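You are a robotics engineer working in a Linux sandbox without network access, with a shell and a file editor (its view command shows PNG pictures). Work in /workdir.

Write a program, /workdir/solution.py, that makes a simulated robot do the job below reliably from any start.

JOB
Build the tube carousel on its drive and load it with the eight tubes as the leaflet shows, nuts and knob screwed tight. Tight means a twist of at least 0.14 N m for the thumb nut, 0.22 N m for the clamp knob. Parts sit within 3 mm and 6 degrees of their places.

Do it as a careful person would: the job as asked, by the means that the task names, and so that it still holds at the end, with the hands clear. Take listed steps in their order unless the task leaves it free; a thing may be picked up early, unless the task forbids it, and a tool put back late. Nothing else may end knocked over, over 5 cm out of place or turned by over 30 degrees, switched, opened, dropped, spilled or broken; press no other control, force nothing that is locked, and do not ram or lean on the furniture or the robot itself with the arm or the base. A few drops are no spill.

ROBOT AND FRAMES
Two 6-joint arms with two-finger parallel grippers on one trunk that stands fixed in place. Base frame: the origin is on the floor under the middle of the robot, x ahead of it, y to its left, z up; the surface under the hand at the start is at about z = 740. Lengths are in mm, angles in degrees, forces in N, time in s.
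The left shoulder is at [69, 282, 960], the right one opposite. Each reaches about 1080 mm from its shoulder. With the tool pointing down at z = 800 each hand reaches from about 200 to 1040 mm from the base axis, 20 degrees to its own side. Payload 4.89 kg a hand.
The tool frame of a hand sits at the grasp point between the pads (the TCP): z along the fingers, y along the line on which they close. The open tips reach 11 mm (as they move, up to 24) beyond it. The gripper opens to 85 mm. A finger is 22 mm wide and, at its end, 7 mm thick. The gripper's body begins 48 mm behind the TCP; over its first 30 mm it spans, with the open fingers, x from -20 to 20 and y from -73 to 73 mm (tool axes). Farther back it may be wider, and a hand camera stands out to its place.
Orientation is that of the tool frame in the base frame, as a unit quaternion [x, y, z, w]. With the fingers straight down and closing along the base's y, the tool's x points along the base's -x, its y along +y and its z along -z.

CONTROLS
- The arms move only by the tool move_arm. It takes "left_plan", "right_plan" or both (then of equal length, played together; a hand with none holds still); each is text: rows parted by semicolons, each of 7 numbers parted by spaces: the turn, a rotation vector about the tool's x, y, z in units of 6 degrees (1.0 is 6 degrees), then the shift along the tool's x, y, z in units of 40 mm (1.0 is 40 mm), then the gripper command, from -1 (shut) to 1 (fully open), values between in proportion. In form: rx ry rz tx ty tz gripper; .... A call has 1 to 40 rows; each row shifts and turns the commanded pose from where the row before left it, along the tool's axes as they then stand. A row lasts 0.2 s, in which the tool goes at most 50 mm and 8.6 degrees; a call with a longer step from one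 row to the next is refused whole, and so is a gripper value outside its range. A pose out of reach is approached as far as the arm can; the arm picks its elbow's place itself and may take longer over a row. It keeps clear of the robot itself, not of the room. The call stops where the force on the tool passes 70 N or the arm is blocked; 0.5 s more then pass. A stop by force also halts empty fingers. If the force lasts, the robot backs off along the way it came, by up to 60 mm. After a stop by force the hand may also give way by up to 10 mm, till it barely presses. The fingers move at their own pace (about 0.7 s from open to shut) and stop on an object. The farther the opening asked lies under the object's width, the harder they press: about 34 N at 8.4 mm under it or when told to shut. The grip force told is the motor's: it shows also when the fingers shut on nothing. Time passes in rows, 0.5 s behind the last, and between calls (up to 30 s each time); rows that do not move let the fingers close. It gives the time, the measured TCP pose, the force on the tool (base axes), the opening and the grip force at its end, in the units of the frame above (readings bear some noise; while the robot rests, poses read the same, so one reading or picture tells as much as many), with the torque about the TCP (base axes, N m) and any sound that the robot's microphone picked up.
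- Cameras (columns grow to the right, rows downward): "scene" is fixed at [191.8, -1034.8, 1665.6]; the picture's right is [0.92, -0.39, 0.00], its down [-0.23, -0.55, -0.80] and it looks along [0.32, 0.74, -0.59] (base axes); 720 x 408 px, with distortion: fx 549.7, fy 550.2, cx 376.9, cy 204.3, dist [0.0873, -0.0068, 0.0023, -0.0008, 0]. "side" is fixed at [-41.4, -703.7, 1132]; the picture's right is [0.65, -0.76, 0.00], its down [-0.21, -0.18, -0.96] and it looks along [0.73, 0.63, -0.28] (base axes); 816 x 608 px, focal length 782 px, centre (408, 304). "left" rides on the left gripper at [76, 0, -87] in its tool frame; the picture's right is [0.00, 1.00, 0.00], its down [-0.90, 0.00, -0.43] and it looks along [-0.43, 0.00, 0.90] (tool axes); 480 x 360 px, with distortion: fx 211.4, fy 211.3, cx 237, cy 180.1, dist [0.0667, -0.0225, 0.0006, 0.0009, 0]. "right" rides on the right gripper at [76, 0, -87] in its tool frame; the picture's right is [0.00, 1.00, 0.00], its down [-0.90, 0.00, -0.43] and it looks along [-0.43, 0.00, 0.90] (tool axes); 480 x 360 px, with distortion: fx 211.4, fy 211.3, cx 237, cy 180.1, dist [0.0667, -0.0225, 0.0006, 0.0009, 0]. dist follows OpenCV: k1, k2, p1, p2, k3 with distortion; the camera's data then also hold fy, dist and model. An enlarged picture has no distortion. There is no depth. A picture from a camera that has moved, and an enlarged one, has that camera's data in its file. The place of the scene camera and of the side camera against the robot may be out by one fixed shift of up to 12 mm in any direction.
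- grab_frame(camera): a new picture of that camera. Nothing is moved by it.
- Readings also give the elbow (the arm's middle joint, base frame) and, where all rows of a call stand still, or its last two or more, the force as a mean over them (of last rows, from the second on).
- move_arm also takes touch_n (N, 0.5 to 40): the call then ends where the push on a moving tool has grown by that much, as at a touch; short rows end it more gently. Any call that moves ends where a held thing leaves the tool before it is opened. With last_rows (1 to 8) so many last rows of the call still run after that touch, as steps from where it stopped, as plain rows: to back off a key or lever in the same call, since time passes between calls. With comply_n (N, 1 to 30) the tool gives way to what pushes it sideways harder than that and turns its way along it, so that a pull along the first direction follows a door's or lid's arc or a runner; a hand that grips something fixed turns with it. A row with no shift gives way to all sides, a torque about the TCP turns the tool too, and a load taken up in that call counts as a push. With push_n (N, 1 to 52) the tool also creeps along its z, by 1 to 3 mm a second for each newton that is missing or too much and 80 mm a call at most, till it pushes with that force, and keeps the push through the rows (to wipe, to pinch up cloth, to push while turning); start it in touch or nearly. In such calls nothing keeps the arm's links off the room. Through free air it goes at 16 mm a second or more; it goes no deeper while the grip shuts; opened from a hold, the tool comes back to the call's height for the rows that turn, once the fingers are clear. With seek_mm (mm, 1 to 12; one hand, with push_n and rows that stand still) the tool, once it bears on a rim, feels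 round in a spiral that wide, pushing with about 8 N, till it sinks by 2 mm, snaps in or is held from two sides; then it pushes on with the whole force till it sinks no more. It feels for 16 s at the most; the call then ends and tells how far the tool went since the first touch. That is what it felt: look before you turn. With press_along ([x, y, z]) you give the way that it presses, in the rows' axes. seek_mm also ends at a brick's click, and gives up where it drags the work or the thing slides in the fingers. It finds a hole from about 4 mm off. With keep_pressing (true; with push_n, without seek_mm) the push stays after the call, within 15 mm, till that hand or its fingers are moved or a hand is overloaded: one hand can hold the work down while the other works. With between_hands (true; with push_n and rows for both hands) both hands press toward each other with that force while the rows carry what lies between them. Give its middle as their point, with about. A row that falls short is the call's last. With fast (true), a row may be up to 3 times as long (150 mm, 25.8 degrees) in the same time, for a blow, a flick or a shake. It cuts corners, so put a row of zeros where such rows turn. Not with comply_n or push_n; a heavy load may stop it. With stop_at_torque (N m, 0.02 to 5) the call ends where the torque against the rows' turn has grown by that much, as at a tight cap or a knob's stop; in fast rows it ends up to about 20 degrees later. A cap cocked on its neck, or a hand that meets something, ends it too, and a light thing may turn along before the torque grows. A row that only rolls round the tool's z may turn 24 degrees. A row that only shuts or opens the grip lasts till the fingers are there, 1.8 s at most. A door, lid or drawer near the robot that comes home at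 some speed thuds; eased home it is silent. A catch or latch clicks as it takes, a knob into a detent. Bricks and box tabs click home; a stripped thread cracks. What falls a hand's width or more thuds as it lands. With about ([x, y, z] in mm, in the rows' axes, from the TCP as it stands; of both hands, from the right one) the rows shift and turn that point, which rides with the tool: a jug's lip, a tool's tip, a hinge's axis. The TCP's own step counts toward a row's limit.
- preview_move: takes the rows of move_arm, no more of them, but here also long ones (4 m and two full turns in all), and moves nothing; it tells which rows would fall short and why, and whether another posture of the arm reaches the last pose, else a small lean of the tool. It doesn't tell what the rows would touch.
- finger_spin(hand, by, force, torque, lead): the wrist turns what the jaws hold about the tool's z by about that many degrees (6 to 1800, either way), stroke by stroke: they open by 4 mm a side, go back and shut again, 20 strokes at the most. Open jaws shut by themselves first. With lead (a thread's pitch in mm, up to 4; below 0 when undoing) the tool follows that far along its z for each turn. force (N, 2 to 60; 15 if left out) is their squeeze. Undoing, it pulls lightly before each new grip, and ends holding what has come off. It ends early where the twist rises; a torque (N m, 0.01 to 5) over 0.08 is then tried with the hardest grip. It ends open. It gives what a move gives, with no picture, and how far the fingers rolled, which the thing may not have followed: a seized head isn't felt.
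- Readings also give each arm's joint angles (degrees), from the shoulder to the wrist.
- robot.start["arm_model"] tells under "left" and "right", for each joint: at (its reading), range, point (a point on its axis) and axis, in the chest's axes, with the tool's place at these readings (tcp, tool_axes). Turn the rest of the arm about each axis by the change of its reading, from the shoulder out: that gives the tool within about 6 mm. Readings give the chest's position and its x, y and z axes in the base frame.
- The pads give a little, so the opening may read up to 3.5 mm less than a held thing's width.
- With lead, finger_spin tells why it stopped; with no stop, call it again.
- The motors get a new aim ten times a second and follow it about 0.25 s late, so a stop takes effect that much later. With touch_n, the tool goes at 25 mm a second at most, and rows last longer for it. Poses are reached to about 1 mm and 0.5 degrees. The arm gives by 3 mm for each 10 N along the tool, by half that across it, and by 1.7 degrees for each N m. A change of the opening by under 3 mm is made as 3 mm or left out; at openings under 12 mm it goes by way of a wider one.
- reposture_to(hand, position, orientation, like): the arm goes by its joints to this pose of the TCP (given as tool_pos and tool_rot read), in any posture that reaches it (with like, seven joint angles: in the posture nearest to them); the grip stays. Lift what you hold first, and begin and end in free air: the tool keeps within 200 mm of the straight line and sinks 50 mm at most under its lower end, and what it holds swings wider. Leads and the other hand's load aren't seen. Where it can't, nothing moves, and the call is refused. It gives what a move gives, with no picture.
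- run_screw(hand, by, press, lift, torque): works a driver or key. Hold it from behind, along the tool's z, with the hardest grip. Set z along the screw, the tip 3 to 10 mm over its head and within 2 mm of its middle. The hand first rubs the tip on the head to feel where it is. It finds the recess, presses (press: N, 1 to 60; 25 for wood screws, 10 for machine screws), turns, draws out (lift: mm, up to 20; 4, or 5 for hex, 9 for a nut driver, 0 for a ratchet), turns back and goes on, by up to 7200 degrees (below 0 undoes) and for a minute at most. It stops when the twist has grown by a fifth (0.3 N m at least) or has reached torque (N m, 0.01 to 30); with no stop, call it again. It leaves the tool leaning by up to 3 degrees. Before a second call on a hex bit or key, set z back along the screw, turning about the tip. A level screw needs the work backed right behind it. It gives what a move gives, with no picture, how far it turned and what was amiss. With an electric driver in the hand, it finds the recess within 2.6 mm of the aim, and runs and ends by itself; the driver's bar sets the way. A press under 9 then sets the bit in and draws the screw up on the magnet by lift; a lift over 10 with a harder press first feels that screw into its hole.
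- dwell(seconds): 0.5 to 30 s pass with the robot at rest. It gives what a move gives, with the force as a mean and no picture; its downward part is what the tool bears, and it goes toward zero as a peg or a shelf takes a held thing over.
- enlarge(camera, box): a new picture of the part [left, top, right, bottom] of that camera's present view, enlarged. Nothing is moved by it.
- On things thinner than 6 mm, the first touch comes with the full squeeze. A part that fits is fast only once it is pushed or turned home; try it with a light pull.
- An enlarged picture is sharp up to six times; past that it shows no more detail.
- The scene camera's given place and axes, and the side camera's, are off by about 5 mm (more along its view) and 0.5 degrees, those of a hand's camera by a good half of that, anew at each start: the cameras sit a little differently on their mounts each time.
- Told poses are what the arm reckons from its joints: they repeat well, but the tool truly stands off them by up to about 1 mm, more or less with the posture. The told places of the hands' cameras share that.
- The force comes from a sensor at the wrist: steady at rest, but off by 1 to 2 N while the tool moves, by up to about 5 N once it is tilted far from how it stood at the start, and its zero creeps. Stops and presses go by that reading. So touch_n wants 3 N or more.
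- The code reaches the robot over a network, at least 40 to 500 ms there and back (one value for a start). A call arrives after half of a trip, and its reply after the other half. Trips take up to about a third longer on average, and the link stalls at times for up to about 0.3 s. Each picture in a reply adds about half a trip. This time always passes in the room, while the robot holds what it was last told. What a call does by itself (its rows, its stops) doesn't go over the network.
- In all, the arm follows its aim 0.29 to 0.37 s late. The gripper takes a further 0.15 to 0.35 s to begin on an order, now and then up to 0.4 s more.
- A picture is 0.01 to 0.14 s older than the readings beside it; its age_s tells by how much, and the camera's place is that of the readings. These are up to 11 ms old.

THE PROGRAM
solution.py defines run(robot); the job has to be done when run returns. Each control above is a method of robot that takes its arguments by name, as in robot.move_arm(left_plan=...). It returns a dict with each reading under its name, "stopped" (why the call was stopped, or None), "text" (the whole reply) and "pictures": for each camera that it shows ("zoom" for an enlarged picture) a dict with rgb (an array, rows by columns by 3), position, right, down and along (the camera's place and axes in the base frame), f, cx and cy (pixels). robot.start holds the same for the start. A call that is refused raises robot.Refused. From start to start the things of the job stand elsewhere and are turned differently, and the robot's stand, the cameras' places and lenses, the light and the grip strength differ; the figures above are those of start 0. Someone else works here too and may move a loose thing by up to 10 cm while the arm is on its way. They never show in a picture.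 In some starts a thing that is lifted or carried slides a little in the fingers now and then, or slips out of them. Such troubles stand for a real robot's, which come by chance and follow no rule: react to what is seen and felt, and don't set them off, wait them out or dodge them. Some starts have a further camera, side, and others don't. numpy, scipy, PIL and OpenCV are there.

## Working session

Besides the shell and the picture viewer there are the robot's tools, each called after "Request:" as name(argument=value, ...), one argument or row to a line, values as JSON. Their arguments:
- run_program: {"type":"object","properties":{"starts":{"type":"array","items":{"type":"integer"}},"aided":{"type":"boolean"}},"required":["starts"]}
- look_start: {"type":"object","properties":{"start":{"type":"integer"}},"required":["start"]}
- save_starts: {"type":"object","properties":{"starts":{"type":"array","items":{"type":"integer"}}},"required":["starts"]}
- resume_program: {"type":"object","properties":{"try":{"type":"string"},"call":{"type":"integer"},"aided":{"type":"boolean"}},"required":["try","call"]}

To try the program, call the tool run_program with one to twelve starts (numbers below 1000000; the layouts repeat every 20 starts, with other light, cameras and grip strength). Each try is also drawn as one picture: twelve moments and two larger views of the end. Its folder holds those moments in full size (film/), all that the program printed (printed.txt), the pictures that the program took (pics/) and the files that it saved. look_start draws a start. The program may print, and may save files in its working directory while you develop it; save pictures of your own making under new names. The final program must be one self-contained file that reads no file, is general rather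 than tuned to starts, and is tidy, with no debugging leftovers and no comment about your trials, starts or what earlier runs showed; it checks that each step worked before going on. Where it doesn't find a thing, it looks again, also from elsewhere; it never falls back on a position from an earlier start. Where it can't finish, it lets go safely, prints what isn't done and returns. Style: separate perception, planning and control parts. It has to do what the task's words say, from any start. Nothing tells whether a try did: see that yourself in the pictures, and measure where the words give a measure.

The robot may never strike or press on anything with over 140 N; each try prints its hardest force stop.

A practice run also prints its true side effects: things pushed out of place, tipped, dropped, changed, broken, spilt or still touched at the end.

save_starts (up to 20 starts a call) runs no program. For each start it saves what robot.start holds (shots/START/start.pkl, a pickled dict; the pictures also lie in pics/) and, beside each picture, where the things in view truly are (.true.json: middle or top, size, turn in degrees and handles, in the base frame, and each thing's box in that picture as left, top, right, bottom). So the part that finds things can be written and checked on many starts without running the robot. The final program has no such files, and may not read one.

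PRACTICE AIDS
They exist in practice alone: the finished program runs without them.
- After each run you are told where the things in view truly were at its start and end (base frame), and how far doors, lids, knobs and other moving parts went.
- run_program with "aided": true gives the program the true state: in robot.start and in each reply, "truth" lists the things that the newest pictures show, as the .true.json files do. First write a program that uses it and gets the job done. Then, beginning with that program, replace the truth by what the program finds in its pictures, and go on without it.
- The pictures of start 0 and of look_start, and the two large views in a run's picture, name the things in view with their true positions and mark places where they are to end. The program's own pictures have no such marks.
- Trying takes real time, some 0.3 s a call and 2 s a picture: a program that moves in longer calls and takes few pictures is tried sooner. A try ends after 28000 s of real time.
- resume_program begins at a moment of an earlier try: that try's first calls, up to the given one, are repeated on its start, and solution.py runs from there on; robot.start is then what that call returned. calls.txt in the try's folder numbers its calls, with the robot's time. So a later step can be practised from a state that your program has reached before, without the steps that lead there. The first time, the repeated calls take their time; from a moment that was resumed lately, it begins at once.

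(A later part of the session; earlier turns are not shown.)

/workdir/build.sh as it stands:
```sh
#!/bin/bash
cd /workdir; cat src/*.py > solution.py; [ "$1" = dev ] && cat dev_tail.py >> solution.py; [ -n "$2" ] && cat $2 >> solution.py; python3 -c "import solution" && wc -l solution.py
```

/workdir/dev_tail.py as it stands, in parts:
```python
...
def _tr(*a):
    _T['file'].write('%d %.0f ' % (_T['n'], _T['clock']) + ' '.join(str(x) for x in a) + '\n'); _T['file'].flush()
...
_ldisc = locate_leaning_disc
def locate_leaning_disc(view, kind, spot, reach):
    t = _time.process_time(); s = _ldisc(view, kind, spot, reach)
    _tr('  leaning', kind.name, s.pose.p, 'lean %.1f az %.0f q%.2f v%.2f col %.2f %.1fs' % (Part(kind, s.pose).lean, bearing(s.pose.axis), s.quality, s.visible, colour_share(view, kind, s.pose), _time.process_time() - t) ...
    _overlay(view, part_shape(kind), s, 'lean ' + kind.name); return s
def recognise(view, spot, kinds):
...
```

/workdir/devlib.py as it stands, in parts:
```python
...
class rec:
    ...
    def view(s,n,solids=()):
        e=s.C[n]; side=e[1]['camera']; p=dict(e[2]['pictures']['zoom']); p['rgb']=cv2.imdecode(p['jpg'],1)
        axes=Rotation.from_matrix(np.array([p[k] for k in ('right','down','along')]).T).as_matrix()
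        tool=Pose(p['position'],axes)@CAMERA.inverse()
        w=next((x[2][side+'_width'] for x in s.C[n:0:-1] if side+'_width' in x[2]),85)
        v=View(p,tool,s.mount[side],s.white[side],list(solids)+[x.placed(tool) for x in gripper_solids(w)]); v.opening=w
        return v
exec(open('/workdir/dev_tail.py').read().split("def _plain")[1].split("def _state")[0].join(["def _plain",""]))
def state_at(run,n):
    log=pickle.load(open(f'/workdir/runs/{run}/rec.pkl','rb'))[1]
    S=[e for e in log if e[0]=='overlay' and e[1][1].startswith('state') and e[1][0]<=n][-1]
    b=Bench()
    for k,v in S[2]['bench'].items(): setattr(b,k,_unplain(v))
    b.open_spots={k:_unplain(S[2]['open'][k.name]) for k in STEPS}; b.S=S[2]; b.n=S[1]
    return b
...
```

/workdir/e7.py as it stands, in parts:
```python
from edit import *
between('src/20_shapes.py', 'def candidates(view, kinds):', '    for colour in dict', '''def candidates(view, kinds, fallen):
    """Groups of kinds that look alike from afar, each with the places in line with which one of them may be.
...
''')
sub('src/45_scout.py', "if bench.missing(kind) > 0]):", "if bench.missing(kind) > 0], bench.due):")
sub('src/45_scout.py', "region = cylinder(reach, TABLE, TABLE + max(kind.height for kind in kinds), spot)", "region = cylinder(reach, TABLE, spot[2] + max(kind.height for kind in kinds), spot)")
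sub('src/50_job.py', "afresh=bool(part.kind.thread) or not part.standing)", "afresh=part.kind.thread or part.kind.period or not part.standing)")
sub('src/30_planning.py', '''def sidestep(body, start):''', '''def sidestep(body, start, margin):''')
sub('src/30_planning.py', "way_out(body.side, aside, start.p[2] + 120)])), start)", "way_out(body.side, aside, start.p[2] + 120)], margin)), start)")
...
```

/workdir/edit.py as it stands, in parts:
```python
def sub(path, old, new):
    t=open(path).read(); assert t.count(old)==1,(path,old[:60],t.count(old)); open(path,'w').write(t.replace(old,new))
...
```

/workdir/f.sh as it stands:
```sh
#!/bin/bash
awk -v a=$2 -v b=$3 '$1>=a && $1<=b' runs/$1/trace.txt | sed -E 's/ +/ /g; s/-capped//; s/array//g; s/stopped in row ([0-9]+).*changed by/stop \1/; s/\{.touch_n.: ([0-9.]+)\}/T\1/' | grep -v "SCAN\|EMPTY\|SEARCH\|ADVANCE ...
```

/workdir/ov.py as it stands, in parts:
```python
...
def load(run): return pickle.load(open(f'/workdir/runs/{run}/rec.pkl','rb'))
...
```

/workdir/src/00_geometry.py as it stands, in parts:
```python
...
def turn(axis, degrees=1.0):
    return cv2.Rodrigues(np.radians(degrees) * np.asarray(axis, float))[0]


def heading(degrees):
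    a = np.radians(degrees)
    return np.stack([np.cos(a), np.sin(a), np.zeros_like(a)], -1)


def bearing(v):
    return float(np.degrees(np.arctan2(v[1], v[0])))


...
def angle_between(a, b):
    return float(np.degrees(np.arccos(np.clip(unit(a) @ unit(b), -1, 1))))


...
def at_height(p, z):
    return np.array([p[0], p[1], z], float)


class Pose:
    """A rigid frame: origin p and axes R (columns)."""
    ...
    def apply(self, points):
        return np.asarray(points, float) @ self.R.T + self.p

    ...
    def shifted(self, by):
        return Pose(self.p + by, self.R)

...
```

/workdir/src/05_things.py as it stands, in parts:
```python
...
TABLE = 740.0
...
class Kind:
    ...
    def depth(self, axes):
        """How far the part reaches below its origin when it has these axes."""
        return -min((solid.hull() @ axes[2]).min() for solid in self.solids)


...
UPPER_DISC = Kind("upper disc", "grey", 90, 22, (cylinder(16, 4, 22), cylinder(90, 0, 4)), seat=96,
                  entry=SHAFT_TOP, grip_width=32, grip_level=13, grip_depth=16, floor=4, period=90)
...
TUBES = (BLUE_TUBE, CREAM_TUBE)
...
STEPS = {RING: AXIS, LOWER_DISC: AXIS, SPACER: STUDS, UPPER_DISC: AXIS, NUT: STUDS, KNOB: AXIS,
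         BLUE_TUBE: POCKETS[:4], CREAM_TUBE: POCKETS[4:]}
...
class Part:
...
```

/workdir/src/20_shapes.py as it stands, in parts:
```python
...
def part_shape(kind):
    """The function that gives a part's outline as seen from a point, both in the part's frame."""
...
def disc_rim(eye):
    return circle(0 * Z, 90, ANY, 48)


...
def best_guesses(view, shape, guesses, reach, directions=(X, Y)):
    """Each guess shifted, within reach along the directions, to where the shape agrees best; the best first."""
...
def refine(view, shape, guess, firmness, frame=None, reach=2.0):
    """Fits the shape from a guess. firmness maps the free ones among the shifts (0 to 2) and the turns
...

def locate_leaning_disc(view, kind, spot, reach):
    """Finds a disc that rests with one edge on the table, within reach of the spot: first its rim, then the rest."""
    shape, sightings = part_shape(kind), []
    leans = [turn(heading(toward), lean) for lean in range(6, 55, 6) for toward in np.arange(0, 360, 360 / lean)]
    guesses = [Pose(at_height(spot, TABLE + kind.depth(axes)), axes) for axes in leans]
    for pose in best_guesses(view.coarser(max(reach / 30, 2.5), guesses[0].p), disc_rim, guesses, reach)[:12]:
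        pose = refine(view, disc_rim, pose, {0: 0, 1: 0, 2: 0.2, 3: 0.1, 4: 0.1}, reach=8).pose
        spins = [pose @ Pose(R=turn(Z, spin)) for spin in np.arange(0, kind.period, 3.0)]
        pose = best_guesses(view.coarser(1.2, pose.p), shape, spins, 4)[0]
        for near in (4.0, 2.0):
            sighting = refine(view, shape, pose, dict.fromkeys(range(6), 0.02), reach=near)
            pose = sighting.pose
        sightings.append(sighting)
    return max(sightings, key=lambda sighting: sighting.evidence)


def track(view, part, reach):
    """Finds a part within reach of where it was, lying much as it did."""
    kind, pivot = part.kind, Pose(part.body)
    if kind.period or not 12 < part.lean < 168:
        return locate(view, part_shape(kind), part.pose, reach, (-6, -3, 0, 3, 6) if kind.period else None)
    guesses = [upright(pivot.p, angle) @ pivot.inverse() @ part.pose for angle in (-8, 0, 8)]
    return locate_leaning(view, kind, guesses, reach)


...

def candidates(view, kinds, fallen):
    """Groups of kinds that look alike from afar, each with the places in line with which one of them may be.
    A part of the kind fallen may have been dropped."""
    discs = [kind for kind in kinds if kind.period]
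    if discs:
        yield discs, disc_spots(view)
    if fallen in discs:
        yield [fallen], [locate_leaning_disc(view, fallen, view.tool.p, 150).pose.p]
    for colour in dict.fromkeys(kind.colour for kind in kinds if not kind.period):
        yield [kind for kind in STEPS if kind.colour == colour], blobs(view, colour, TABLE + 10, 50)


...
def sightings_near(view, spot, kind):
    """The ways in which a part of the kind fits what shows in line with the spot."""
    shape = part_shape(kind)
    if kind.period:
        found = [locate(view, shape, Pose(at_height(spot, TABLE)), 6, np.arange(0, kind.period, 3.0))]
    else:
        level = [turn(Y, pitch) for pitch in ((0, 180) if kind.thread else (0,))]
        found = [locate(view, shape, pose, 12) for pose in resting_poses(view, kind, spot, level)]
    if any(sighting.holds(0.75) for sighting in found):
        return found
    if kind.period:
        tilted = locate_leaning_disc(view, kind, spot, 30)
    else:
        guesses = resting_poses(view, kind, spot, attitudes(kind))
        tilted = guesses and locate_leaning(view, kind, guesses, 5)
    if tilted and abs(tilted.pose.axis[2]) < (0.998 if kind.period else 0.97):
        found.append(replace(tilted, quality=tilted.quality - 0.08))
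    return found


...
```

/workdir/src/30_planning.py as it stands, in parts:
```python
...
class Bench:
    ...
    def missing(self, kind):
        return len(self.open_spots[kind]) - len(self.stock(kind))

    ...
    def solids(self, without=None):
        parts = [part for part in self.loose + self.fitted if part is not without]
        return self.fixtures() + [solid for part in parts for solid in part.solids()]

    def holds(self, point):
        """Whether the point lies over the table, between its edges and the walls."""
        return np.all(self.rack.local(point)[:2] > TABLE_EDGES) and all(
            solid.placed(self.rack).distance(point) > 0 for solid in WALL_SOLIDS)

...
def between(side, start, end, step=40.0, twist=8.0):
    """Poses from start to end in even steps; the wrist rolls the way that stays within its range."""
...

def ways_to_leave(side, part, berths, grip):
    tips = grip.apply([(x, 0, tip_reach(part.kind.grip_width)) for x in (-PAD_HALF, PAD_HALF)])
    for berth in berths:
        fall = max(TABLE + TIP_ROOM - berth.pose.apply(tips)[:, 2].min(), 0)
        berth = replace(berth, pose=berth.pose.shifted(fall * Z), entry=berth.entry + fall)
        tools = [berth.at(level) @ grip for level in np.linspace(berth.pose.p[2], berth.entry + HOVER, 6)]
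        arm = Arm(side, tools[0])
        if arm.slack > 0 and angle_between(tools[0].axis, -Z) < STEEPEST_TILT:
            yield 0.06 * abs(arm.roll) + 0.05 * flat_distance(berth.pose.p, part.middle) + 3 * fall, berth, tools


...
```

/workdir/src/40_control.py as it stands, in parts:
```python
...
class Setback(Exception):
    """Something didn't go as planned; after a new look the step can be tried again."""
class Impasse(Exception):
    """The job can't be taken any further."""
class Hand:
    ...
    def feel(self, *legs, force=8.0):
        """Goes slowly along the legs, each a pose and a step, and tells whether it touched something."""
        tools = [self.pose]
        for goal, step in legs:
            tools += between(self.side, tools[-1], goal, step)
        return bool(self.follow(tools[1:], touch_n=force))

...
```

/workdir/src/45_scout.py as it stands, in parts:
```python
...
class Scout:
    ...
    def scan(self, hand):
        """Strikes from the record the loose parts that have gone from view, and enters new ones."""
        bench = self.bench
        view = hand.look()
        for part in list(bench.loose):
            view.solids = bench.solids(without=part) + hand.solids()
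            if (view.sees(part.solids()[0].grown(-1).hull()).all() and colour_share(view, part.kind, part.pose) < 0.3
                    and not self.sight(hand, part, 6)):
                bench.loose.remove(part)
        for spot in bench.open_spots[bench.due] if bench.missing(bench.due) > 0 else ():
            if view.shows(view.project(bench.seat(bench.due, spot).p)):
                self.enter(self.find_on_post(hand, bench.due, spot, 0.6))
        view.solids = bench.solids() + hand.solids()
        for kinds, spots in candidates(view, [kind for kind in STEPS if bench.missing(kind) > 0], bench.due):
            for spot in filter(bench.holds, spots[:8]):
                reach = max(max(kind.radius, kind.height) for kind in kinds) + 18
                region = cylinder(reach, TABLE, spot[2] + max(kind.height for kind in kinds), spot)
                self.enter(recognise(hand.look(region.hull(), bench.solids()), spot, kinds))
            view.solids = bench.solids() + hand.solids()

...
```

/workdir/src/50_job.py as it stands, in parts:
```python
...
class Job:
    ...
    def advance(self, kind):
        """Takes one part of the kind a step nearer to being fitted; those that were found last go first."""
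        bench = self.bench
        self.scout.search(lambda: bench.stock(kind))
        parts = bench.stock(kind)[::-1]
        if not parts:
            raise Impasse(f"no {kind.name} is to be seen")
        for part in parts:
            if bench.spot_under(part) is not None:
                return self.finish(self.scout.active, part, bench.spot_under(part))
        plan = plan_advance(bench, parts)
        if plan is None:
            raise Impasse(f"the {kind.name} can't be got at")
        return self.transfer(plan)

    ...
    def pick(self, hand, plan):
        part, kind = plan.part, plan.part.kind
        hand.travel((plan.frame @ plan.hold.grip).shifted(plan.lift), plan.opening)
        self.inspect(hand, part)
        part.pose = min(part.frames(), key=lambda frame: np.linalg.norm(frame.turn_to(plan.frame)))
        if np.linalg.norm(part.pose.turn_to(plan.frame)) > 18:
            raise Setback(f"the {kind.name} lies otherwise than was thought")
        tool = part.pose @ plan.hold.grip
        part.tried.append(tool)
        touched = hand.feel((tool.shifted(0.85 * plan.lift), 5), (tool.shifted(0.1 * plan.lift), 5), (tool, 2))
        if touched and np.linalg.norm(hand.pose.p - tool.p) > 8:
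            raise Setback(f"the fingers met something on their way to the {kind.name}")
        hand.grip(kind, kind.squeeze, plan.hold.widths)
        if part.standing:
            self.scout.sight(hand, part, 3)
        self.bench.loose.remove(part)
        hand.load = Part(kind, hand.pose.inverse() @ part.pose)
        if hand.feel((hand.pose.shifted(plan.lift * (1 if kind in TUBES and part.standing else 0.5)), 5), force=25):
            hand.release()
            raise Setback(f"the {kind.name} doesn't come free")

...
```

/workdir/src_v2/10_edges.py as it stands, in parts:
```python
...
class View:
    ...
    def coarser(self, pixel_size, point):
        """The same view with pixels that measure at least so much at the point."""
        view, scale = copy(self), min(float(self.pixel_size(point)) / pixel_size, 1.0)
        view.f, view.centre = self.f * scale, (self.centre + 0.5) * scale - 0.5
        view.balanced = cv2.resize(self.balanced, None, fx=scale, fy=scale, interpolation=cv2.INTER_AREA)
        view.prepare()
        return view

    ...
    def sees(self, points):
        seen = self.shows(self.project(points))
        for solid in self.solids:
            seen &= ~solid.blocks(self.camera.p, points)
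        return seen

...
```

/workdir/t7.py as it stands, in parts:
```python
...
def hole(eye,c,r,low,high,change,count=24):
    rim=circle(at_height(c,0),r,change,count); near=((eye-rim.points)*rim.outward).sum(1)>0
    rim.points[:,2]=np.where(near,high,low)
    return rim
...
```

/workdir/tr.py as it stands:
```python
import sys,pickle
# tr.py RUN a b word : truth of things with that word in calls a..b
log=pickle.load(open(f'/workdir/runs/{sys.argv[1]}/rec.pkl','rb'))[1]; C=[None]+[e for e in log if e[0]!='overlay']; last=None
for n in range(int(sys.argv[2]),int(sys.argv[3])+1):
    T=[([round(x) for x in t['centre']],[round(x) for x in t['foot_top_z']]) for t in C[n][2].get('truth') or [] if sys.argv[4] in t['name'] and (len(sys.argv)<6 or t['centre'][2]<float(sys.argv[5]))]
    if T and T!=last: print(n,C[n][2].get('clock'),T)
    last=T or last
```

View /workdir/view/o.png

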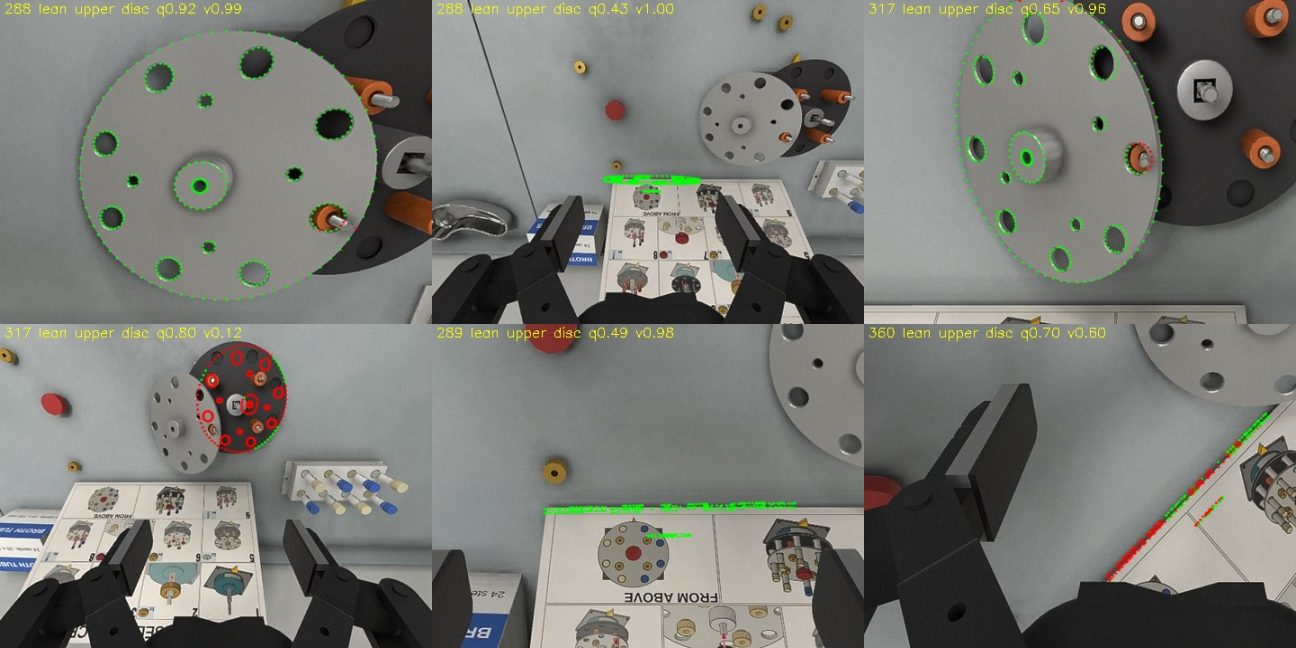

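```bash
cd /workdir && cat > /tmp/e.py <<'EOF'
from edit import *
between('src/20_shapes.py', 'def locate_leaning_disc', 'def track(', '''def locate_leaning_disc(view, kind, spot, reach):
    """Finds a disc that rests with one edge on the table, within reach of the spot: first its rim, then the
    rest. Seen edge-on it would fit any straight edge, so it has to show its face. None if no disc does."""
    def shows_face(pose):
        return (angle_between(pose.axis, view.camera.p - pose.p) < 65
                and view.sees(pose.apply(disc_rim(view.camera.p).points)).mean() > 0.5)

    shape, sightings = part_shape(kind), []
    leans = [turn(heading(toward), lean) for lean in range(6, 55, 6) for toward in np.arange(0, 360, 360 / lean)]
    guesses = [Pose(at_height(spot, TABLE + kind.depth(axes)), axes) for axes in leans]
    guesses = best_guesses(view.coarser(max(reach / 30, 2.5), guesses[0].p), disc_rim, guesses, reach)
    for pose in list(filter(shows_face, guesses))[:12]:
        pose = refine(view, disc_rim, pose, {0: 0, 1: 0, 2: 0.2, 3: 0.1, 4: 0.1}, reach=8).pose
        spins = [pose @ Pose(R=turn(Z, spin)) for spin in np.arange(0, kind.period, 3.0)]
        pose = best_guesses(view.coarser(1.2, pose.p), shape, spins, 4)[0]
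        for near in (4.0, 2.0):
            sighting = refine(view, shape, pose, dict.fromkeys(range(6), 0.02), reach=near)
            pose = sighting.pose
        if shows_face(pose) and sighting.holds(0.45):
            sightings.append(sighting)
    return max(sightings, key=lambda sighting: sighting.evidence, default=None)


''')
sub('src/20_shapes.py', '''    if fallen in discs:
        yield [fallen], [locate_leaning_disc(view, fallen, view.tool.p, 150).pose.p]
''', '''    aslant = fallen in discs and locate_leaning_disc(view, fallen, view.tool.p, 150)
    if aslant:
        yield [fallen], [aslant.pose.p]
''')
sub('src/50_job.py', '''        if hand.feel((hand.pose.shifted(plan.lift * (1 if kind in TUBES and part.standing else 0.5)), 5), force=25):
''', '''        if hand.feel((hand.pose.shifted(way_free(part, plan.lift)), 5), force=25):
''')
sub('src/30_planning.py', '''def ways_to_leave(''', '''def way_free(part, lift):
    """How a part is drawn out before it is carried off: a disc may hang on a post, a tube stand in a hole."""
    if part.kind.period:
        return 45 * Z
    return lift if part.kind in TUBES and part.standing else lift / 2


def ways_to_leave(''')
sub('src/50_job.py', '''            raise Impasse(f"the {kind.name} can't be got at")
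''', '''            bench.loose = [part for part in bench.loose if part not in parts]
            raise Setback(f"the {kind.name} can't be got at as it seems to lie")
''')
sub('dev_tail.py', '''s = _ldisc(view, kind, spot, reach)
''', '''s = _ldisc(view, kind, spot, reach)
    if s is None: return _tr('  leaning', kind.name, None)
''')
EOF
PYTHONPATH=. python3 /tmp/e.py; cat > t26.py <<'EOF'
from devlib import *
for run,ns in (('019_start10',(222,226,230,234)),('019_start12',(259,263,267,271,299,303,307)),('020_start14',(287,316,358)),('019_start11',(238,))):
    R=rec(run)
    for n in ns:
        b=state_at(run,n); v=R.view(n,b.solids()); t=time.time(); s=locate_leaning_disc(v,UPPER_DISC,v.tool.p,150)
        print(run,n,v.tool.p.round(),s and (s.pose.p.round(),round(Part(UPPER_DISC,s.pose).lean),'q%.2f v%.2f'%(s.quality,s.visible)),'%.1fs'%(time.time()-t))
EOF
python3 t26.py; grep "plan lower\|SETBACK" runs/020_start14/trace.txt | sed -E 's/ +/ /g; s/array//g' | sed -n 3,9p | cut -c1-200
```

```text
019_start10 222 [614. -12. 980.] None 11.6s
019_start10 226 [ 614.  -12. 1080.] None 9.9s
019_start10 230 [ 674.  -41. 1080.] None 10.1s
019_start10 234 [ 613. -290. 1080.] None 10.0s
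019_start12 259 [613.  -8. 980.] None 9.9s
019_start12 263 [ 613.   -8. 1080.] None 9.9s
019_start12 267 [ 674.  -41. 1079.] None 9.7s
019_start12 271 [ 615. -291. 1080.] (array([ 616., -154.,  774.]), 22, 'q0.89 v0.85') 9.9s
019_start12 299 [613.  -9. 980.] None 9.8s
019_start12 303 [ 612.   -9. 1080.] (array([611.,  -9., 795.]), 4, 'q0.49 v0.52') 9.7s
019_start12 307 [ 515.   18. 1080.] None 10.5s
020_start14 287 [ 615. -290. 1081.] None 10.0s
020_start14 316 [ 674.  -39. 1079.] None 9.9s
020_start14 358 [ 582. -240.  895.] (array([ 645., -108.,  792.]), 35, 'q0.82 v0.78') 10.0s
019_start11 238 [ 666. -258.  938.] (array([ 665., -257.,  740.]), 0, 'q0.86 v1.00') 10.8s
101 163 SETBACK the lower disc was dropped
108 168 plan lower disc [600.67 87.41 765.17] lean 16 ('left', 'tilt 16>0', ([ 0., 0., 45.]), 'cost 17', (False,), ([32, 32]), ([492.25, 310.03, 740. ]), 'lean -0') 0.0s
119 214 plan lower disc [492.52 310.6 740. ] lean 0 ('left', 'tilt 0>0', ([ 0., 0., 45.]), 'cost 43', (), ([32, 32]), ([613.76, -9.4 , 788. ]), 'lean -0') 0.2s
127 232 SETBACK the lower disc was dropped
144 266 plan lower disc [566.72 108.49 766.01] lean 17 ('left', 'tilt 17>0', ([ 8. , 10.73, 45. ]), 'cost 28', (False,), ([32, 32]), ([352.63, 229.37, 740. ]), 'lean -0') 0.1s
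155 295 plan lower disc [351.97 228.81 740. ] lean 0 ('left', 'tilt 0>0', ([ 0., 0., 45.]), 'cost 44', (), ([32, 32]), ([613.76, -9.4 , 788. ]), 'lean -0') 0.2s
163 313 SETBACK the lower disc was dropped
```

```bash
cd /workdir && grep "DROP upper\|RECOGNISED grey" runs/020_start11/trace.txt | sed -E 's/ +/ /g; s/array//g' | cut -c1-100 | head -40; python3 tr.py 020_start11 300 403 upper | tail -2;  grep "DROP upper\|RECOGNISED grey" runs/020_start10/trace.txt | sed -E 's/ +/ /g; s/array//g' | cut -c1-100 | head -30 | awk '{print $1,$2,$3,$NF}' | tr '\n' ';'
```

```text
71 98 RECOGNISED grey [ 665. -256. 743.] ('upper disc', ([ 665.26, -256.97, 753. ]), 'lean 0')
239 520 DROP upper disc [665. -39. 897.] row 18
247 528 RECOGNISED grey [666. -11. 794.] None
251 544 RECOGNISED grey [666. -10. 787.] None
255 557 RECOGNISED grey [667. -12. 793.] None
259 573 RECOGNISED grey [ 720. -263. 912.] None
263 590 RECOGNISED grey [608. -95. 726.] None
266 608 RECOGNISED grey [ 949. -322. 807.] None
269 623 RECOGNISED grey [ 706. -535. 822.] None
274 642 RECOGNISED grey [565. 130. 811.] None
278 660 RECOGNISED grey [755. 261. 828.] None
285 692 RECOGNISED grey [663. -11. 791.] None
288 709 RECOGNISED grey [839. 230. 803.] None
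291 726 RECOGNISED grey [846. 225. 816.] None
294 742 RECOGNISED grey [799. 224. 802.] None
298 759 RECOGNISED grey [664. -10. 788.] None
301 775 RECOGNISED grey [247. 407. 723.] None
309 808 RECOGNISED grey [ 248. -132. 725.] None
313 826 RECOGNISED grey [ 811. -231. 813.] None
320 858 RECOGNISED grey [ 987. -268. 785.] None
324 873 RECOGNISED grey [658. 20. 770.] None
328 891 RECOGNISED grey [663. 8. 781.] None
331 908 RECOGNISED grey [ 811. -219. 819.] None
336 936 RECOGNISED grey [ 234. -461. 685.] None
339 953 RECOGNISED grey [ 401. -690. 803.] None
344 973 RECOGNISED grey [240. 145. 706.] None
348 991 RECOGNISED grey [780. 234. 805.] None
355 1022 RECOGNISED grey [664. -11. 790.] None
359 1040 RECOGNISED grey [839. 239. 813.] None
362 1058 RECOGNISED grey [840. 232. 807.] None
366 1074 RECOGNISED grey [766. 239. 811.] None
370 1091 RECOGNISED grey [667. -9. 762.] None
374 1108 RECOGNISED grey [598. 119. 784.] None
382 1141 RECOGNISED grey [ 564. -133. 804.] None
386 1156 RECOGNISED grey [ 700. -256. 947.] None
389 1173 RECOGNISED grey [ 700. -529. 820.] None
395 1200 RECOGNISED grey [667. 3. 779.] None
399 1217 RECOGNISED grey [661. -1. 778.] None
403 1233 RECOGNISED grey [665. -87. 743.] ('upper disc', ([ 665.93, -109.03, 809.86]), 'lean 42')
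404 1233 RECOGNISED grey [ 767. -270. 849.] None
300 None [([664, -107, 808], [732, 884])]
73 85 RECOGNISED 0');254 477 DROP 13;263 484 RECOGNISED None;267 500 RECOGNISED None;271 515 RECOGNISED None;275 531 RECOGNISED None;279 544 RECOGNISED None;288 586 RECOGNISED None;292 602 RECOGNISED None;300 632 RECOGNISED None;303 650 RECOGNISED None;306 667 RECOGNISED None;309 681 RECOGNISED None;313 698 RECOGNISED None;319 725 RECOGNISED None;324 746 RECOGNISED None;325 746 RECOGNISED None;329 764 RECOGNISED None;336 794 RECOGNISED 42');337 794 RECOGNISED None;380 894 DROP 12;388 901 RECOGNISED None;392 917 RECOGNISED None;396 932 RECOGNISED None;400 948 RECOGNISED 40');401 948 RECOGNISED None;427 1017 RECOGNISED 0');428 1017 RECOGNISED None;
```

```bash
cd /workdir && cat > /tmp/e.py <<'EOF'
from edit import *
sub('src/20_shapes.py', '''def locate_leaning_disc(view, kind, spot, reach):
    """Finds a disc that rests with one edge on the table, within reach of the spot: first its rim, then the
    rest. Seen edge-on it would fit any straight edge, so it has to show its face. None if no disc does."""
''', '''def locate_leaning_disc(view, kind, spot, downhill=0.0):
    """Finds a disc that rests with one edge on the table, about so far downhill of the spot: first its rim, then
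    the rest. Seen edge-on it would fit any straight edge, so it has to show its face. None if no disc does."""
''')
sub('src/20_shapes.py', '''    guesses = [Pose(at_height(spot, TABLE + kind.depth(axes)), axes) for axes in leans]
    guesses = best_guesses(view.coarser(max(reach / 30, 2.5), guesses[0].p), disc_rim, guesses, reach)
    for pose in list(filter(shows_face, guesses))[:12]:
''', '''    guesses = [Pose(at_height(spot + downhill * heading(bearing(axes[:, 2])), TABLE + kind.depth(axes)), axes)
               for axes in leans]
    for pose in list(filter(shows_face, best_guesses(view.coarser(2.5, spot), disc_rim, guesses, 35)))[:12]:
''')
sub('src/20_shapes.py', 'locate_leaning_disc(view, kind, spot, 30)', 'locate_leaning_disc(view, kind, spot)')
sub('src/20_shapes.py', '''def candidates(view, kinds, fallen):
    """Groups of kinds that look alike from afar, each with the places in line with which one of them may be.
    A part of the kind fallen may have been dropped."""
''', '''def candidates(view, kinds, fallen, drive):
    """Groups of kinds that look alike from afar, each with the places in line with which one of them may be.
    A part of the kind fallen may have been dropped, and lean against what is on the drive."""
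''')
sub('src/20_shapes.py', 'locate_leaning_disc(view, fallen, view.tool.p, 150)', 'locate_leaning_disc(view, fallen, drive.p, 120)')
sub('src/45_scout.py', '''        for kinds, spots in candidates(view, [kind for kind in STEPS if bench.missing(kind) > 0], bench.due):
''', '''        missing = [kind for kind in STEPS if bench.missing(kind) > 0]
        for kinds, spots in candidates(view, missing, bench.due, bench.drive):
''')
sub('dev_tail.py', 'def locate_leaning_disc(view, kind, spot, reach):', 'def locate_leaning_disc(view, kind, spot, reach=0.0):')
EOF
PYTHONPATH=. python3 /tmp/e.py; cat > t26.py <<'EOF'
from devlib import *
import re
for run,a,bb in (('019_start10',215,235),('019_start12',253,272),('019_start12',293,308),('020_start14',269,288),('020_start11',240,275),('020_start10',255,292)):
    R=rec(run); ns=[n for n in range(a,bb) if R.C[n][0]=='enlarge' and R.C[n][1]['box']==[0,0,480,360]]
    for n in ns:
        b=state_at(run,n); v=R.view(n,b.solids()); t=time.time(); s=locate_leaning_disc(v,UPPER_DISC,b.drive.p,120)
        print(run,n,v.tool.p.round(),s and (s.pose.p.round(),round(Part(UPPER_DISC,s.pose).lean),'q%.2f v%.2f'%(s.quality,s.visible)),'%.1fs'%(time.time()-t))
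EOF
python3 t26.py | sed -E 's/ +/ /g; s/array//'
```

```text
019_start10 220 [614. -12. 980.] (([ 603., -106., 794.]), 36, 'q0.62 v0.98') 4.3s
019_start10 225 [ 614. -12. 1080.] (([ 602., -107., 794.]), 36, 'q0.65 v0.99') 4.0s
019_start10 229 [ 674. -41. 1080.] (([ 603., -107., 792.]), 36, 'q0.66 v0.97') 4.3s
019_start10 233 [ 613. -290. 1080.] (([ 602., -107., 794.]), 36, 'q0.94 v0.98') 4.2s
019_start12 258 [613. -8. 980.] None 4.8s
019_start12 262 [ 613. -8. 1080.] (([ 615., -155., 770.]), 22, 'q0.65 v0.99') 3.8s
019_start12 266 [ 674. -41. 1079.] (([ 615., -154., 771.]), 22, 'q0.70 v1.00') 3.8s
019_start12 270 [ 615. -291. 1080.] (([ 615., -154., 775.]), 22, 'q0.94 v1.00') 3.5s
019_start12 298 [613. -9. 980.] None 4.0s
019_start12 302 [ 612. -9. 1080.] (([465., 10., 772.]), 21, 'q0.92 v0.65') 4.2s
019_start12 306 [ 515. 18. 1080.] (([466., 10., 772.]), 21, 'q0.94 v1.00') 4.2s
020_start14 274 [621. -67. 980.] (([ 632., -107., 793.]), 36, 'q0.58 v0.98') 4.7s
020_start14 278 [ 621. -67. 1080.] (([ 633., -107., 792.]), 36, 'q0.67 v0.98') 4.1s
020_start14 282 [ 674. -39. 1080.] (([ 633., -108., 791.]), 35, 'q0.65 v0.97') 4.4s
020_start14 286 [ 615. -290. 1081.] (([ 632., -107., 792.]), 36, 'q0.94 v0.98') 3.8s
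020_start11 245 [664. -11. 981.] (([ 666., -100., 801.]), 42, 'q0.54 v0.99') 4.9s
020_start11 249 [ 664. -11. 1080.] (([ 667., -100., 800.]), 41, 'q0.56 v0.99') 4.4s
020_start11 253 [ 724. -41. 1080.] (([ 667., -100., 800.]), 42, 'q0.61 v0.99') 4.6s
020_start11 257 [ 664. -291. 1081.] (([ 667., -101., 800.]), 42, 'q0.95 v0.99') 3.8s
020_start11 261 [ 423. -290. 1080.] (([ 667., -101., 802.]), 43, 'q0.74 v0.56') 3.0s
020_start11 265 [ 832. -341. 1080.] None 3.5s
020_start11 268 [ 563. -611. 1082.] None 1.9s
020_start11 272 [ 426. 291. 1080.] None 3.4s
020_start10 260 [614. -11. 981.] (([ 611., -100., 800.]), 42, 'q0.56 v1.00') 4.3s
020_start10 265 [ 614. -10. 1080.] (([611., -99., 800.]), 42, 'q0.61 v1.00') 4.1s
020_start10 269 [ 674. -41. 1080.] (([ 611., -100., 798.]), 42, 'q0.65 v1.00') 4.4s
020_start10 273 [ 615. -291. 1079.] (([ 610., -100., 801.]), 42, 'q0.94 v0.99') 4.2s
020_start10 277 [ 374. -290. 1079.] (([611., -98., 800.]), 42, 'q0.86 v0.58') 3.4s
020_start10 281 [ 784. -342. 1081.] None 3.8s
020_start10 283 [ 513. -610. 1081.] None 2.2s
020_start10 286 [ 374. 289. 1080.] None 3.5s
020_start10 290 [ 614. 308. 1080.] None 4.2s
```

```bash
cd /workdir && ./build.sh dev /tmp/x.py
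```

```text
2148 solution.py
```

Request:
run_program(
  starts=[13,14,17],
  aided=true,
)

```text
start 13: the program ran to its end; ended at 788 s after 388 calls; force stops 0; side effects: tc lower was dropped, not set down; tc upper was dropped, not set down; picture: runs/021_start13/film.png
truly, at the start (base frame, mm): thrust ring middle [349.0, 21.0, 746.0], turned 139.0 degrees; lower disc middle [623.0, 242.0, 772.0], turned -91.0 degrees; upper disc middle [651.0, -197.0, 751.0], turned -177.0 degrees; spacer middle [745.0, 4.0, 760.0], turned -128.0 degrees; spacer middle [908.0, 357.0, 760.0], turned -44.0 degrees; spacer middle [725.0, 413.0, 760.0], turned -132.0 degrees; spacer middle [601.0, 366.0, 760.0], turned -46.0 degrees; cream-capped saline tube middle [755.0, 300.0, 794.0], turned -90.0 degrees; cream-capped saline tube middle [803.0, 250.0, 794.0], turned -90.0 degrees; blue-capped broth tube middle [755.0, 200.0, 794.0], turned -90.0 degrees; blue-capped broth tube middle [803.0, 150.0, 794.0], turned -90.0 degrees; blue-capped broth tube middle [755.0, 250.0, 794.0], turned -90.0 degrees; blue-capped broth tube middle [803.0, 300.0, 794.0], turned -90.0 degrees; cream-capped saline tube middle [803.0, 200.0, 794.0], turned -90.0 degrees; cream-capped saline tube middle [755.0, 150.0, 794.0], turned -90.0 degrees; thumb nut middle [360.0, -160.0, 747.0], turned 85.0 degrees
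truly, at the end (base frame, mm): thrust ring middle [613.0, -10.0, 782.0], turned 156.0 degrees; lower disc middle [614.0, -10.0, 820.0], turned 3.0 degrees; upper disc middle [614.0, -10.0, 847.0], turned -87.0 degrees; spacer middle [580.0, -46.0, 816.0], turned -102.0 degrees; spacer middle [651.0, -44.0, 816.0], turned -94.0 degrees; spacer middle [648.0, 27.0, 816.0], turned -98.0 degrees; spacer middle [577.0, 23.0, 816.0], turned -78.0 degrees; cream-capped saline tube middle [755.0, 300.0, 794.0], turned -90.0 degrees; cream-capped saline tube middle [803.0, 250.0, 794.0], turned -90.0 degrees; blue-capped broth tube middle [755.0, 200.0, 794.0], turned -90.0 degrees; blue-capped broth tube middle [803.0, 150.0, 794.0], turned -90.0 degrees; blue-capped broth tube middle [755.0, 250.0, 794.0], turned -90.0 degrees; blue-capped broth tube middle [803.0, 300.0, 794.0], turned -90.0 degrees; cream-capped saline tube middle [803.0, 200.0, 794.0], turned -90.0 degrees; cream-capped saline tube middle [755.0, 150.0, 794.0], turned -90.0 degrees; thumb nut middle [360.0, -160.0, 747.0], turned 85.0 degrees
Setback: the lower disc was dropped.
Setback: the lower disc was dropped.
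Setback: the lower disc was dropped.
Setback: the upper disc was dropped.
Setback: the upper disc was dropped.
Setback: the upper disc was dropped.
Stopped: end of test. Not fitted: 4 x thumb nut, 1 x clamp knob, 4 x blue-capped tube, 4 x cream-capped tube.

start 14: the program ran to its end; ended at 751 s after 312 calls; force stops 0; side effects: none; picture: runs/021_start14/film.png
truly, at the start (base frame, mm): thrust ring middle [738.0, -4.0, 746.0], turned 104.0 degrees; lower disc middle [485.0, 319.0, 772.0], turned -39.0 degrees; upper disc middle [644.0, -177.0, 751.0], turned 101.0 degrees; spacer middle [501.0, 98.0, 760.0], turned 27.0 degrees; spacer middle [654.0, 420.0, 760.0], turned 20.0 degrees; spacer middle [849.0, 359.0, 760.0], turned 39.0 degrees; spacer middle [718.0, 463.0, 760.0], turned 73.0 degrees; cream-capped saline tube middle [755.0, 300.0, 794.0], turned -90.0 degrees; cream-capped saline tube middle [803.0, 250.0, 794.0], turned -90.0 degrees; blue-capped broth tube middle [755.0, 200.0, 794.0], turned -90.0 degrees; blue-capped broth tube middle [803.0, 150.0, 794.0], turned -90.0 degrees; blue-capped broth tube middle [755.0, 250.0, 794.0], turned -90.0 degrees; blue-capped broth tube middle [803.0, 300.0, 794.0], turned -90.0 degrees; cream-capped saline tube middle [803.0, 200.0, 794.0], turned -90.0 degrees; cream-capped saline tube middle [755.0, 150.0, 794.0], turned -90.0 degrees; thumb nut middle [451.0, -100.0, 747.0], turned 34.0 degrees
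truly, at the end (base frame, mm): thrust ring middle [614.0, -10.0, 782.0], turned 119.0 degrees; lower disc middle [576.0, 34.0, 840.0], turned 47.0 degrees; upper disc middle [644.0, -177.0, 751.0], turned 101.0 degrees; spacer middle [439.0, 76.0, 748.0], turned 91.0 degrees; spacer middle [654.0, 420.0, 760.0], turned 20.0 degrees; spacer middle [849.0, 359.0, 760.0], turned 39.0 degrees; spacer middle [718.0, 463.0, 760.0], turned 73.0 degrees; cream-capped saline tube middle [755.0, 300.0, 794.0], turned -90.0 degrees; cream-capped saline tube middle [803.0, 250.0, 794.0], turned -90.0 degrees; blue-capped broth tube middle [755.0, 200.0, 794.0], turned -90.0 degrees; blue-capped broth tube middle [803.0, 150.0, 794.0], turned -90.0 degrees; blue-capped broth tube middle [755.0, 250.0, 794.0], turned -90.0 degrees; blue-capped broth tube middle [803.0, 300.0, 794.0], turned -90.0 degrees; cream-capped saline tube middle [803.0, 200.0, 794.0], turned -90.0 degrees; cream-capped saline tube middle [755.0, 150.0, 794.0], turned -90.0 degrees; thumb nut middle [451.0, -100.0, 747.0], turned 34.0 degrees
Setback: the lower disc was dropped.
Setback: the lower disc was dropped.
Setback: the lower disc was dropped.
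IMPASSE no lower disc is to be seen
Stopped: no lower disc is to be seen. Not fitted: 1 x lower disc, 4 x spacer, 1 x upper disc, 4 x thumb nut, 1 x clamp knob, 4 x blue-capped tube, 4 x cream-capped tube.

start 17: the program ran to its end; ended at 958 s after 452 calls; force stops 0; side effects: tc lower was dropped, not set down; tc upper was dropped, not set down; picture: runs/021_start17/film.png
truly, at the start (base frame, mm): thrust ring middle [482.0, -81.0, 746.0], turned 116.0 degrees; lower disc middle [617.0, 234.0, 772.0], turned -92.0 degrees; upper disc middle [650.0, -161.0, 751.0], turned -90.0 degrees; spacer middle [485.0, 508.0, 760.0], turned 134.0 degrees; spacer middle [925.0, 324.0, 760.0], turned 162.0 degrees; spacer middle [622.0, 406.0, 760.0], turned -1.0 degrees; spacer middle [457.0, 310.0, 760.0], turned -112.0 degrees; cream-capped saline tube middle [755.0, 350.0, 794.0], turned -90.0 degrees; cream-capped saline tube middle [803.0, 300.0, 794.0], turned -90.0 degrees; blue-capped broth tube middle [755.0, 250.0, 794.0], turned -90.0 degrees; blue-capped broth tube middle [803.0, 200.0, 794.0], turned -90.0 degrees; blue-capped broth tube middle [755.0, 300.0, 794.0], turned -90.0 degrees; blue-capped broth tube middle [803.0, 350.0, 794.0], turned -90.0 degrees; cream-capped saline tube middle [803.0, 250.0, 794.0], turned -90.0 degrees; cream-capped saline tube middle [755.0, 200.0, 794.0], turned -90.0 degrees; thumb nut middle [473.0, 145.0, 747.0], turned -101.0 degrees
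truly, at the end (base frame, mm): thrust ring middle [614.0, 39.0, 782.0], turned -158.0 degrees; lower disc middle [614.0, 40.0, 820.0], turned 90.0 degrees; upper disc middle [614.0, 39.0, 847.0], turned 90.0 degrees; spacer middle [649.0, 75.0, 816.0], turned 180.0 degrees; spacer middle [578.0, 4.0, 816.0], turned -133.0 degrees; spacer middle [649.0, 4.0, 816.0], turned -49.0 degrees; spacer middle [579.0, 75.0, 816.0], turned -136.0 degrees; cream-capped saline tube middle [755.0, 350.0, 794.0], turned -90.0 degrees; cream-capped saline tube middle [803.0, 300.0, 794.0], turned -90.0 degrees; blue-capped broth tube middle [755.0, 250.0, 794.0], turned -90.0 degrees; blue-capped broth tube middle [803.0, 200.0, 794.0], turned -90.0 degrees; blue-capped broth tube middle [755.0, 300.0, 794.0], turned -90.0 degrees; blue-capped broth tube middle [803.0, 350.0, 794.0], turned -90.0 degrees; cream-capped saline tube middle [803.0, 250.0, 794.0], turned -90.0 degrees; cream-capped saline tube middle [755.0, 200.0, 794.0], turned -90.0 degrees; thumb nut middle [474.0, 146.0, 750.0], turned -100.0 degrees
Setback: the thrust ring slipped out of the fingers.
Setback: the lower disc was dropped.
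Setback: the lower disc was dropped.
Setback: the lower disc was dropped.
Setback: the spacer slipped out of the fingers.
Setback: the thumb nut lies otherwise than was thought.
Setback: the upper disc was dropped.
Setback: the right hand has no clear way to [555. 300. 883.].
Setback: the upper disc was dropped.
Setback: the upper disc was dropped.
Stopped: end of test. Not fitted: 4 x thumb nut, 1 x clamp knob, 4 x blue-capped tube, 4 x cream-capped tube.
```

```bash
cd /workdir && grep "SETBACK\|DROP" runs/021_start17/trace.txt | cut -c1-100 | tail -9; n=$(grep "no clear way" runs/021_start17/trace.txt | head -1 | cut -d' ' -f1); ./f.sh 021_start17 $((n-8)) $((n+12)) 200 | grep -v "locate thumb\|on post"; python3 tr.py 021_start17 1 452 nut | cut -c1-150 | tail -4; n=$(grep "DROP" runs/021_start14/trace.txt | tail -1 | cut -d' ' -f1); python3 - <<EOF
import pickle
log=pickle.load(open('runs/021_start14/rec.pkl','rb'))[1]; C=[None]+[e for e in log if e[0]!='overlay']
print([(i,e[0]) for i,e in enumerate(C) if i>$n and e[0]=='enlarge' and e[1]['box']==[0,0,480,360]][:8], len(C))
EOF
```

```text
275 549 SETBACK the spacer slipped out of the fingers
348 692 SETBACK the thumb nut lies otherwise than was thought
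360 724 DROP upper disc [633. -74. 905.] row 8
361 725 SETBACK the upper disc was dropped
377 774 SETBACK the right hand has no clear way to [555. 300. 883.]
390 804 DROP upper disc [606.  72. 925.] row 18
391 806 SETBACK the upper disc was dropped
416 871 DROP upper disc [608.  67. 925.] row 19
417 873 SETBACK the upper disc was dropped
369 747 move r 17 [636.3, -121.5, 845.6] q6 -81.3 tilt 36 F [0.4, 0.8, -0.3] w 44.0 0.2 
370 747 locate upper disc [ 634.32 -106.6 772.24] moved [-0.01 -0.55] yaw 83.66 q0.64 v0.92 col 1.00
370 747 locate upper disc [ 629.73 -106.45 740. ] moved [-5.22 4.23] yaw 14.11 q0.12 v0.86 col 0.88
370 747 leaning upper disc [ 634.26 -106.76 772.36] lean 21.4 az -83 q0.68 v0.92 col 1.00 3.4s
371 755 move r 12 T8.0 [635.8, -122.4, 801.1] q6 -81.9 tilt 36 F [0.1, 0.8, 0.5] w 44.0 0.1 
372 757 move r 1 [635.9, -122.4, 801.1] q6 -81.9 tilt 36 F [0.4, 0.4, 0.4] w 32.0 31.7 
373 759 move r 10 T25 [635.4, -121.4, 845.7] q6 -81.8 tilt 36 F [0.3, 0.3, -3.2] w 32.0 31.9 
373 759 SET_DOWN [554.73 300.5 740. ]
374 768 move r 33 [555.0, 295.8, 793.3] q6 -45.7 tilt 15 F [0.2, 0.4, -2.8] w 32.0 31.1 
375 771 move r 12 T5 [555.5, 295.8, 775.7] q6 -46.2 tilt 15 F [0.3, 0.5, -1.8] w 32.0 31.6 ["stop 12 as much as was asked; the commanded pose now lies on the row's line, as far along as the tool got"]
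376 772 move r 1 [554.6, 295.7, 775.9] q6 -46.1 tilt 15 F [0.5, 0.9, 0.1] w 44.4 0.1 
377 774 move r 4 [554.9, 295.8, 820.4] q6 -46.1 tilt 15 F [0.4, 0.8, -0.9] w 44.4 0.1 
377 774 SETBACK the right hand has no clear way to [555. 300. 883.]
377 774 REGROUP
378 776 move r 1 [554.9, 295.8, 820.3] q6 -46.1 tilt 15 F [0.5, 0.9, -0.8] w 85.2 0.1 
379 779 move r 15 T20 [555.0, 286.4, 889.2] q6 -46.6 tilt 15 F [0.4, 0.8, -0.3] w 85.2 0.1 
380 781 move r 3 [554.9, 286.5, 889.1] q6 -46.6 tilt 15 F [0.6, 0.6, -0.6] w 85.2 0.1 
381 781 locate lower disc [610.79 39.15 788. ] moved [-2. -2.] yaw -4.21 q0.00 v0.00 col 0.00
382 781 plan upper disc [554.73 300.5 740. ] lean 0 ('left', 'tilt 0>0', ([ 0., 0., 45.]), 'cost 31', (), ([32, 32]), ([613.09, 41.03, 836. ]), 'lean -0') 0.2s
383 786 move r 18 [400.3, -379.8, 1062.1] q6 -16.4 tilt 0 F [0.2, 0.6, -0.5] w 85.2 0.1 
383 786 PICK 
384 789 move l 9 [554.5, 299.6, 814.1] q6 -1.4 tilt 0 F [0.6, -0.2, 0.2] w 44.4 0.1 
385 789 locate upper disc [555.71 298.54 740. ] moved [ 0.99 -1.95] yaw 89.23 q0.76 v0.89 col 0.95
385 789 locate upper disc [555.71 298.54 740. ] moved [ 0.99 -1.96] yaw -0.83 q0.76 v0.89 col 0.95
386 794 move l 12 T8.0 [555.0, 298.1, 769.0] q6 -2.3 tilt 0 F [0.7, -0.5, -0.2] w 44.4 0.1 
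387 795 move l 1 [554.9, 298.1, 769.0] q6 -2.2 tilt 0 F [1.0, -0.3, -0.2] w 32.0 32.0 
388 795 locate upper disc [555.42 298.31 740. ] moved [-0.29 -0.23] yaw -0.79 q0.73 v0.65 col 1.00
389 798 move l 10 T25 [555.5, 298.2, 814.2] q6 -2.3 tilt 0 F [0.3, -0.5, -3.6] w 32.0 31.2 
389 798 PUT [613.09 41.03 836. ]
1 2.6 [([473, 145, 747], [740, 754])]
132 252.8 [([474, 146, 750], [736, 765])]
248 486.5 [([474, 146, 750], [736, 764])]
249 489.4 [([474, 146, 750], [736, 765])]
[(136, 'enlarge'), (140, 'enlarge'), (143, 'enlarge'), (147, 'enlarge'), (150, 'enlarge'), (153, 'enlarge'), (156, 'enlarge'), (159, 'enlarge')] 313
```

```bash
cd /workdir && python3 ov.py 021_start14 o 3 0.9 p136 p143 p147 020_start14 169:lean; grep "leaning lower" runs/021_start14/trace.txt | awk '$1>135' | sed -E 's/ +/ /g' | cut -c1-110 | head -8; ./f.sh 020_start14 169 186 200 | grep -v "locate thumb\|on post\|locate spacer"
```

```text
138 242 leaning lower disc None
138 242 leaning lower disc None
141 256 leaning lower disc None
145 263 leaning lower disc None
145 263 leaning lower disc None
148 276 leaning lower disc None
151 285 leaning lower disc None
154 293 leaning lower disc None
169 318 locate lower disc [598.02 14.13 740. ] moved [4.96 6.75] yaw 50.50 q0.12 v0.76 col 0.62
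169 318 leaning lower disc [592.94 7.29 824.23] lean 62.0 az 143 q0.53 v1.00 col 0.92 3.6s
169 318 RECOGNISED black [593. 7. 824.] ('lower disc', ([573.24, 22.23, 837.38]), 'lean 62')
169 318 plan lower disc [592.94 7.29 824.23] lean 62 ('left', 'tilt 51>15', ([-36.11, 42.18, 45. ]), 'cost 50', (False,), ([32, 32]), ([552.53, 250.31, 740. ]), 'lean -0') 0.7s
169 318 PICK 
170 338 move l 12 [526.8, 74.8, 893.0] q6 19.8 tilt 51 F [1.8, 1.8, 0.1] w 44.3 0.0 
171 338 locate lower disc [594.07 6.57 824.23] moved [ 1.13 -0.72] yaw 23.05 q0.57 v0.87 col 1.00
171 338 locate lower disc [572.93 29.84 740. ] moved [-0.31 7.61] yaw 50.56 q0.00 v0.55 col 0.50
171 338 leaning lower disc [600.18 -12.84 804.48] lean 41.6 az 95 q0.20 v0.94 col 0.95 3.6s
172 347 move l 18 T8.0 [564.7, 31.5, 848.0] q6 23.1 tilt 51 F [1.3, 1.3, -0.1] w 44.3 0.0 
173 348 move l 1 [564.5, 31.5, 848.3] q6 23.0 tilt 51 F [0.0, 1.7, 0.8] w 31.9 34.3 
174 351 move l 8 T25 [546.5, 53.1, 871.2] q6 21.2 tilt 51 F [1.5, 1.7, -5.7] w 31.9 33.9 
174 351 SET_DOWN [552.53 250.31 740. ]
175 356 move l 19 [555.6, 249.5, 804.4] q6 3.3 tilt 15 F [0.0, -0.6, -3.5] w 31.9 34.1 
176 359 move l 11 T5 [557.4, 249.1, 783.8] q6 3.8 tilt 16 F [-0.2, -1.7, -0.3] w 31.9 34.1 
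177 360 move l 1 [556.9, 249.0, 782.8] q6 3.6 tilt 15 F [-0.2, -1.2, 0.8] w 44.3 0.0 
178 362 move l 4 [556.6, 248.9, 827.1] q6 3.6 tilt 15 F [-0.7, -1.1, 0.2] w 44.3 0.1 
179 364 move l 4 [553.2, 250.4, 898.1] q6 4.2 tilt 0 F [0.5, 0.1, 0.4] w 85.3 0.1 
180 364 locate lower disc [553.5 249.65 740. ] moved [ 0.97 -0.66] yaw 0.33 q0.90 v1.00 col 1.00
180 364 locate lower disc [553.5 249.65 740. ] moved [ 0.97 -0.66] yaw 0.33 q0.90 v1.00 col 1.00
180 364 plan lower disc [553.5 249.65 740. ] lean 0 ('left', 'tilt 0>0', ([ 0., 0., 45.]), 'cost 39', (), ([32, 32]), ([613.76, -9.4 , 788. ]), 'lean -0') 0.3s
180 364 PICK 
181 367 move l 4 [553.3, 249.2, 831.9] q6 4.2 tilt 0 F [0.6, -0.5, 0.1] w 44.1 0.0 
182 367 locate lower disc [553.25 249.85 740. ] moved [-0.25 0.2 ] yaw 0.35 q0.85 v0.87 col 1.00
182 367 locate lower disc [553.25 249.85 740. ] moved [-0.25 0.2 ] yaw 0.35 q0.85 v0.87 col 1.00
183 372 move l 12 T8.0 [553.5, 249.0, 786.7] q6 4.7 tilt 0 F [-0.2, -0.7, -0.3] w 44.1 0.1 
184 373 move l 1 [553.4, 249.0, 786.7] q6 4.7 tilt 0 F [-0.8, -0.5, 1.0] w 31.9 33.7 
185 373 locate lower disc [553.03 249.64 740. ] moved [-0.22 -0.21] yaw 0.33 q0.83 v0.73 col 1.00
186 375 move l 5 T25 [553.8, 249.5, 809.0] q6 4.6 tilt 0 F [0.3, 0.2, -4.7] w 31.9 33.9 
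186 375 PUT [613.76 -9.4 788. ]
```

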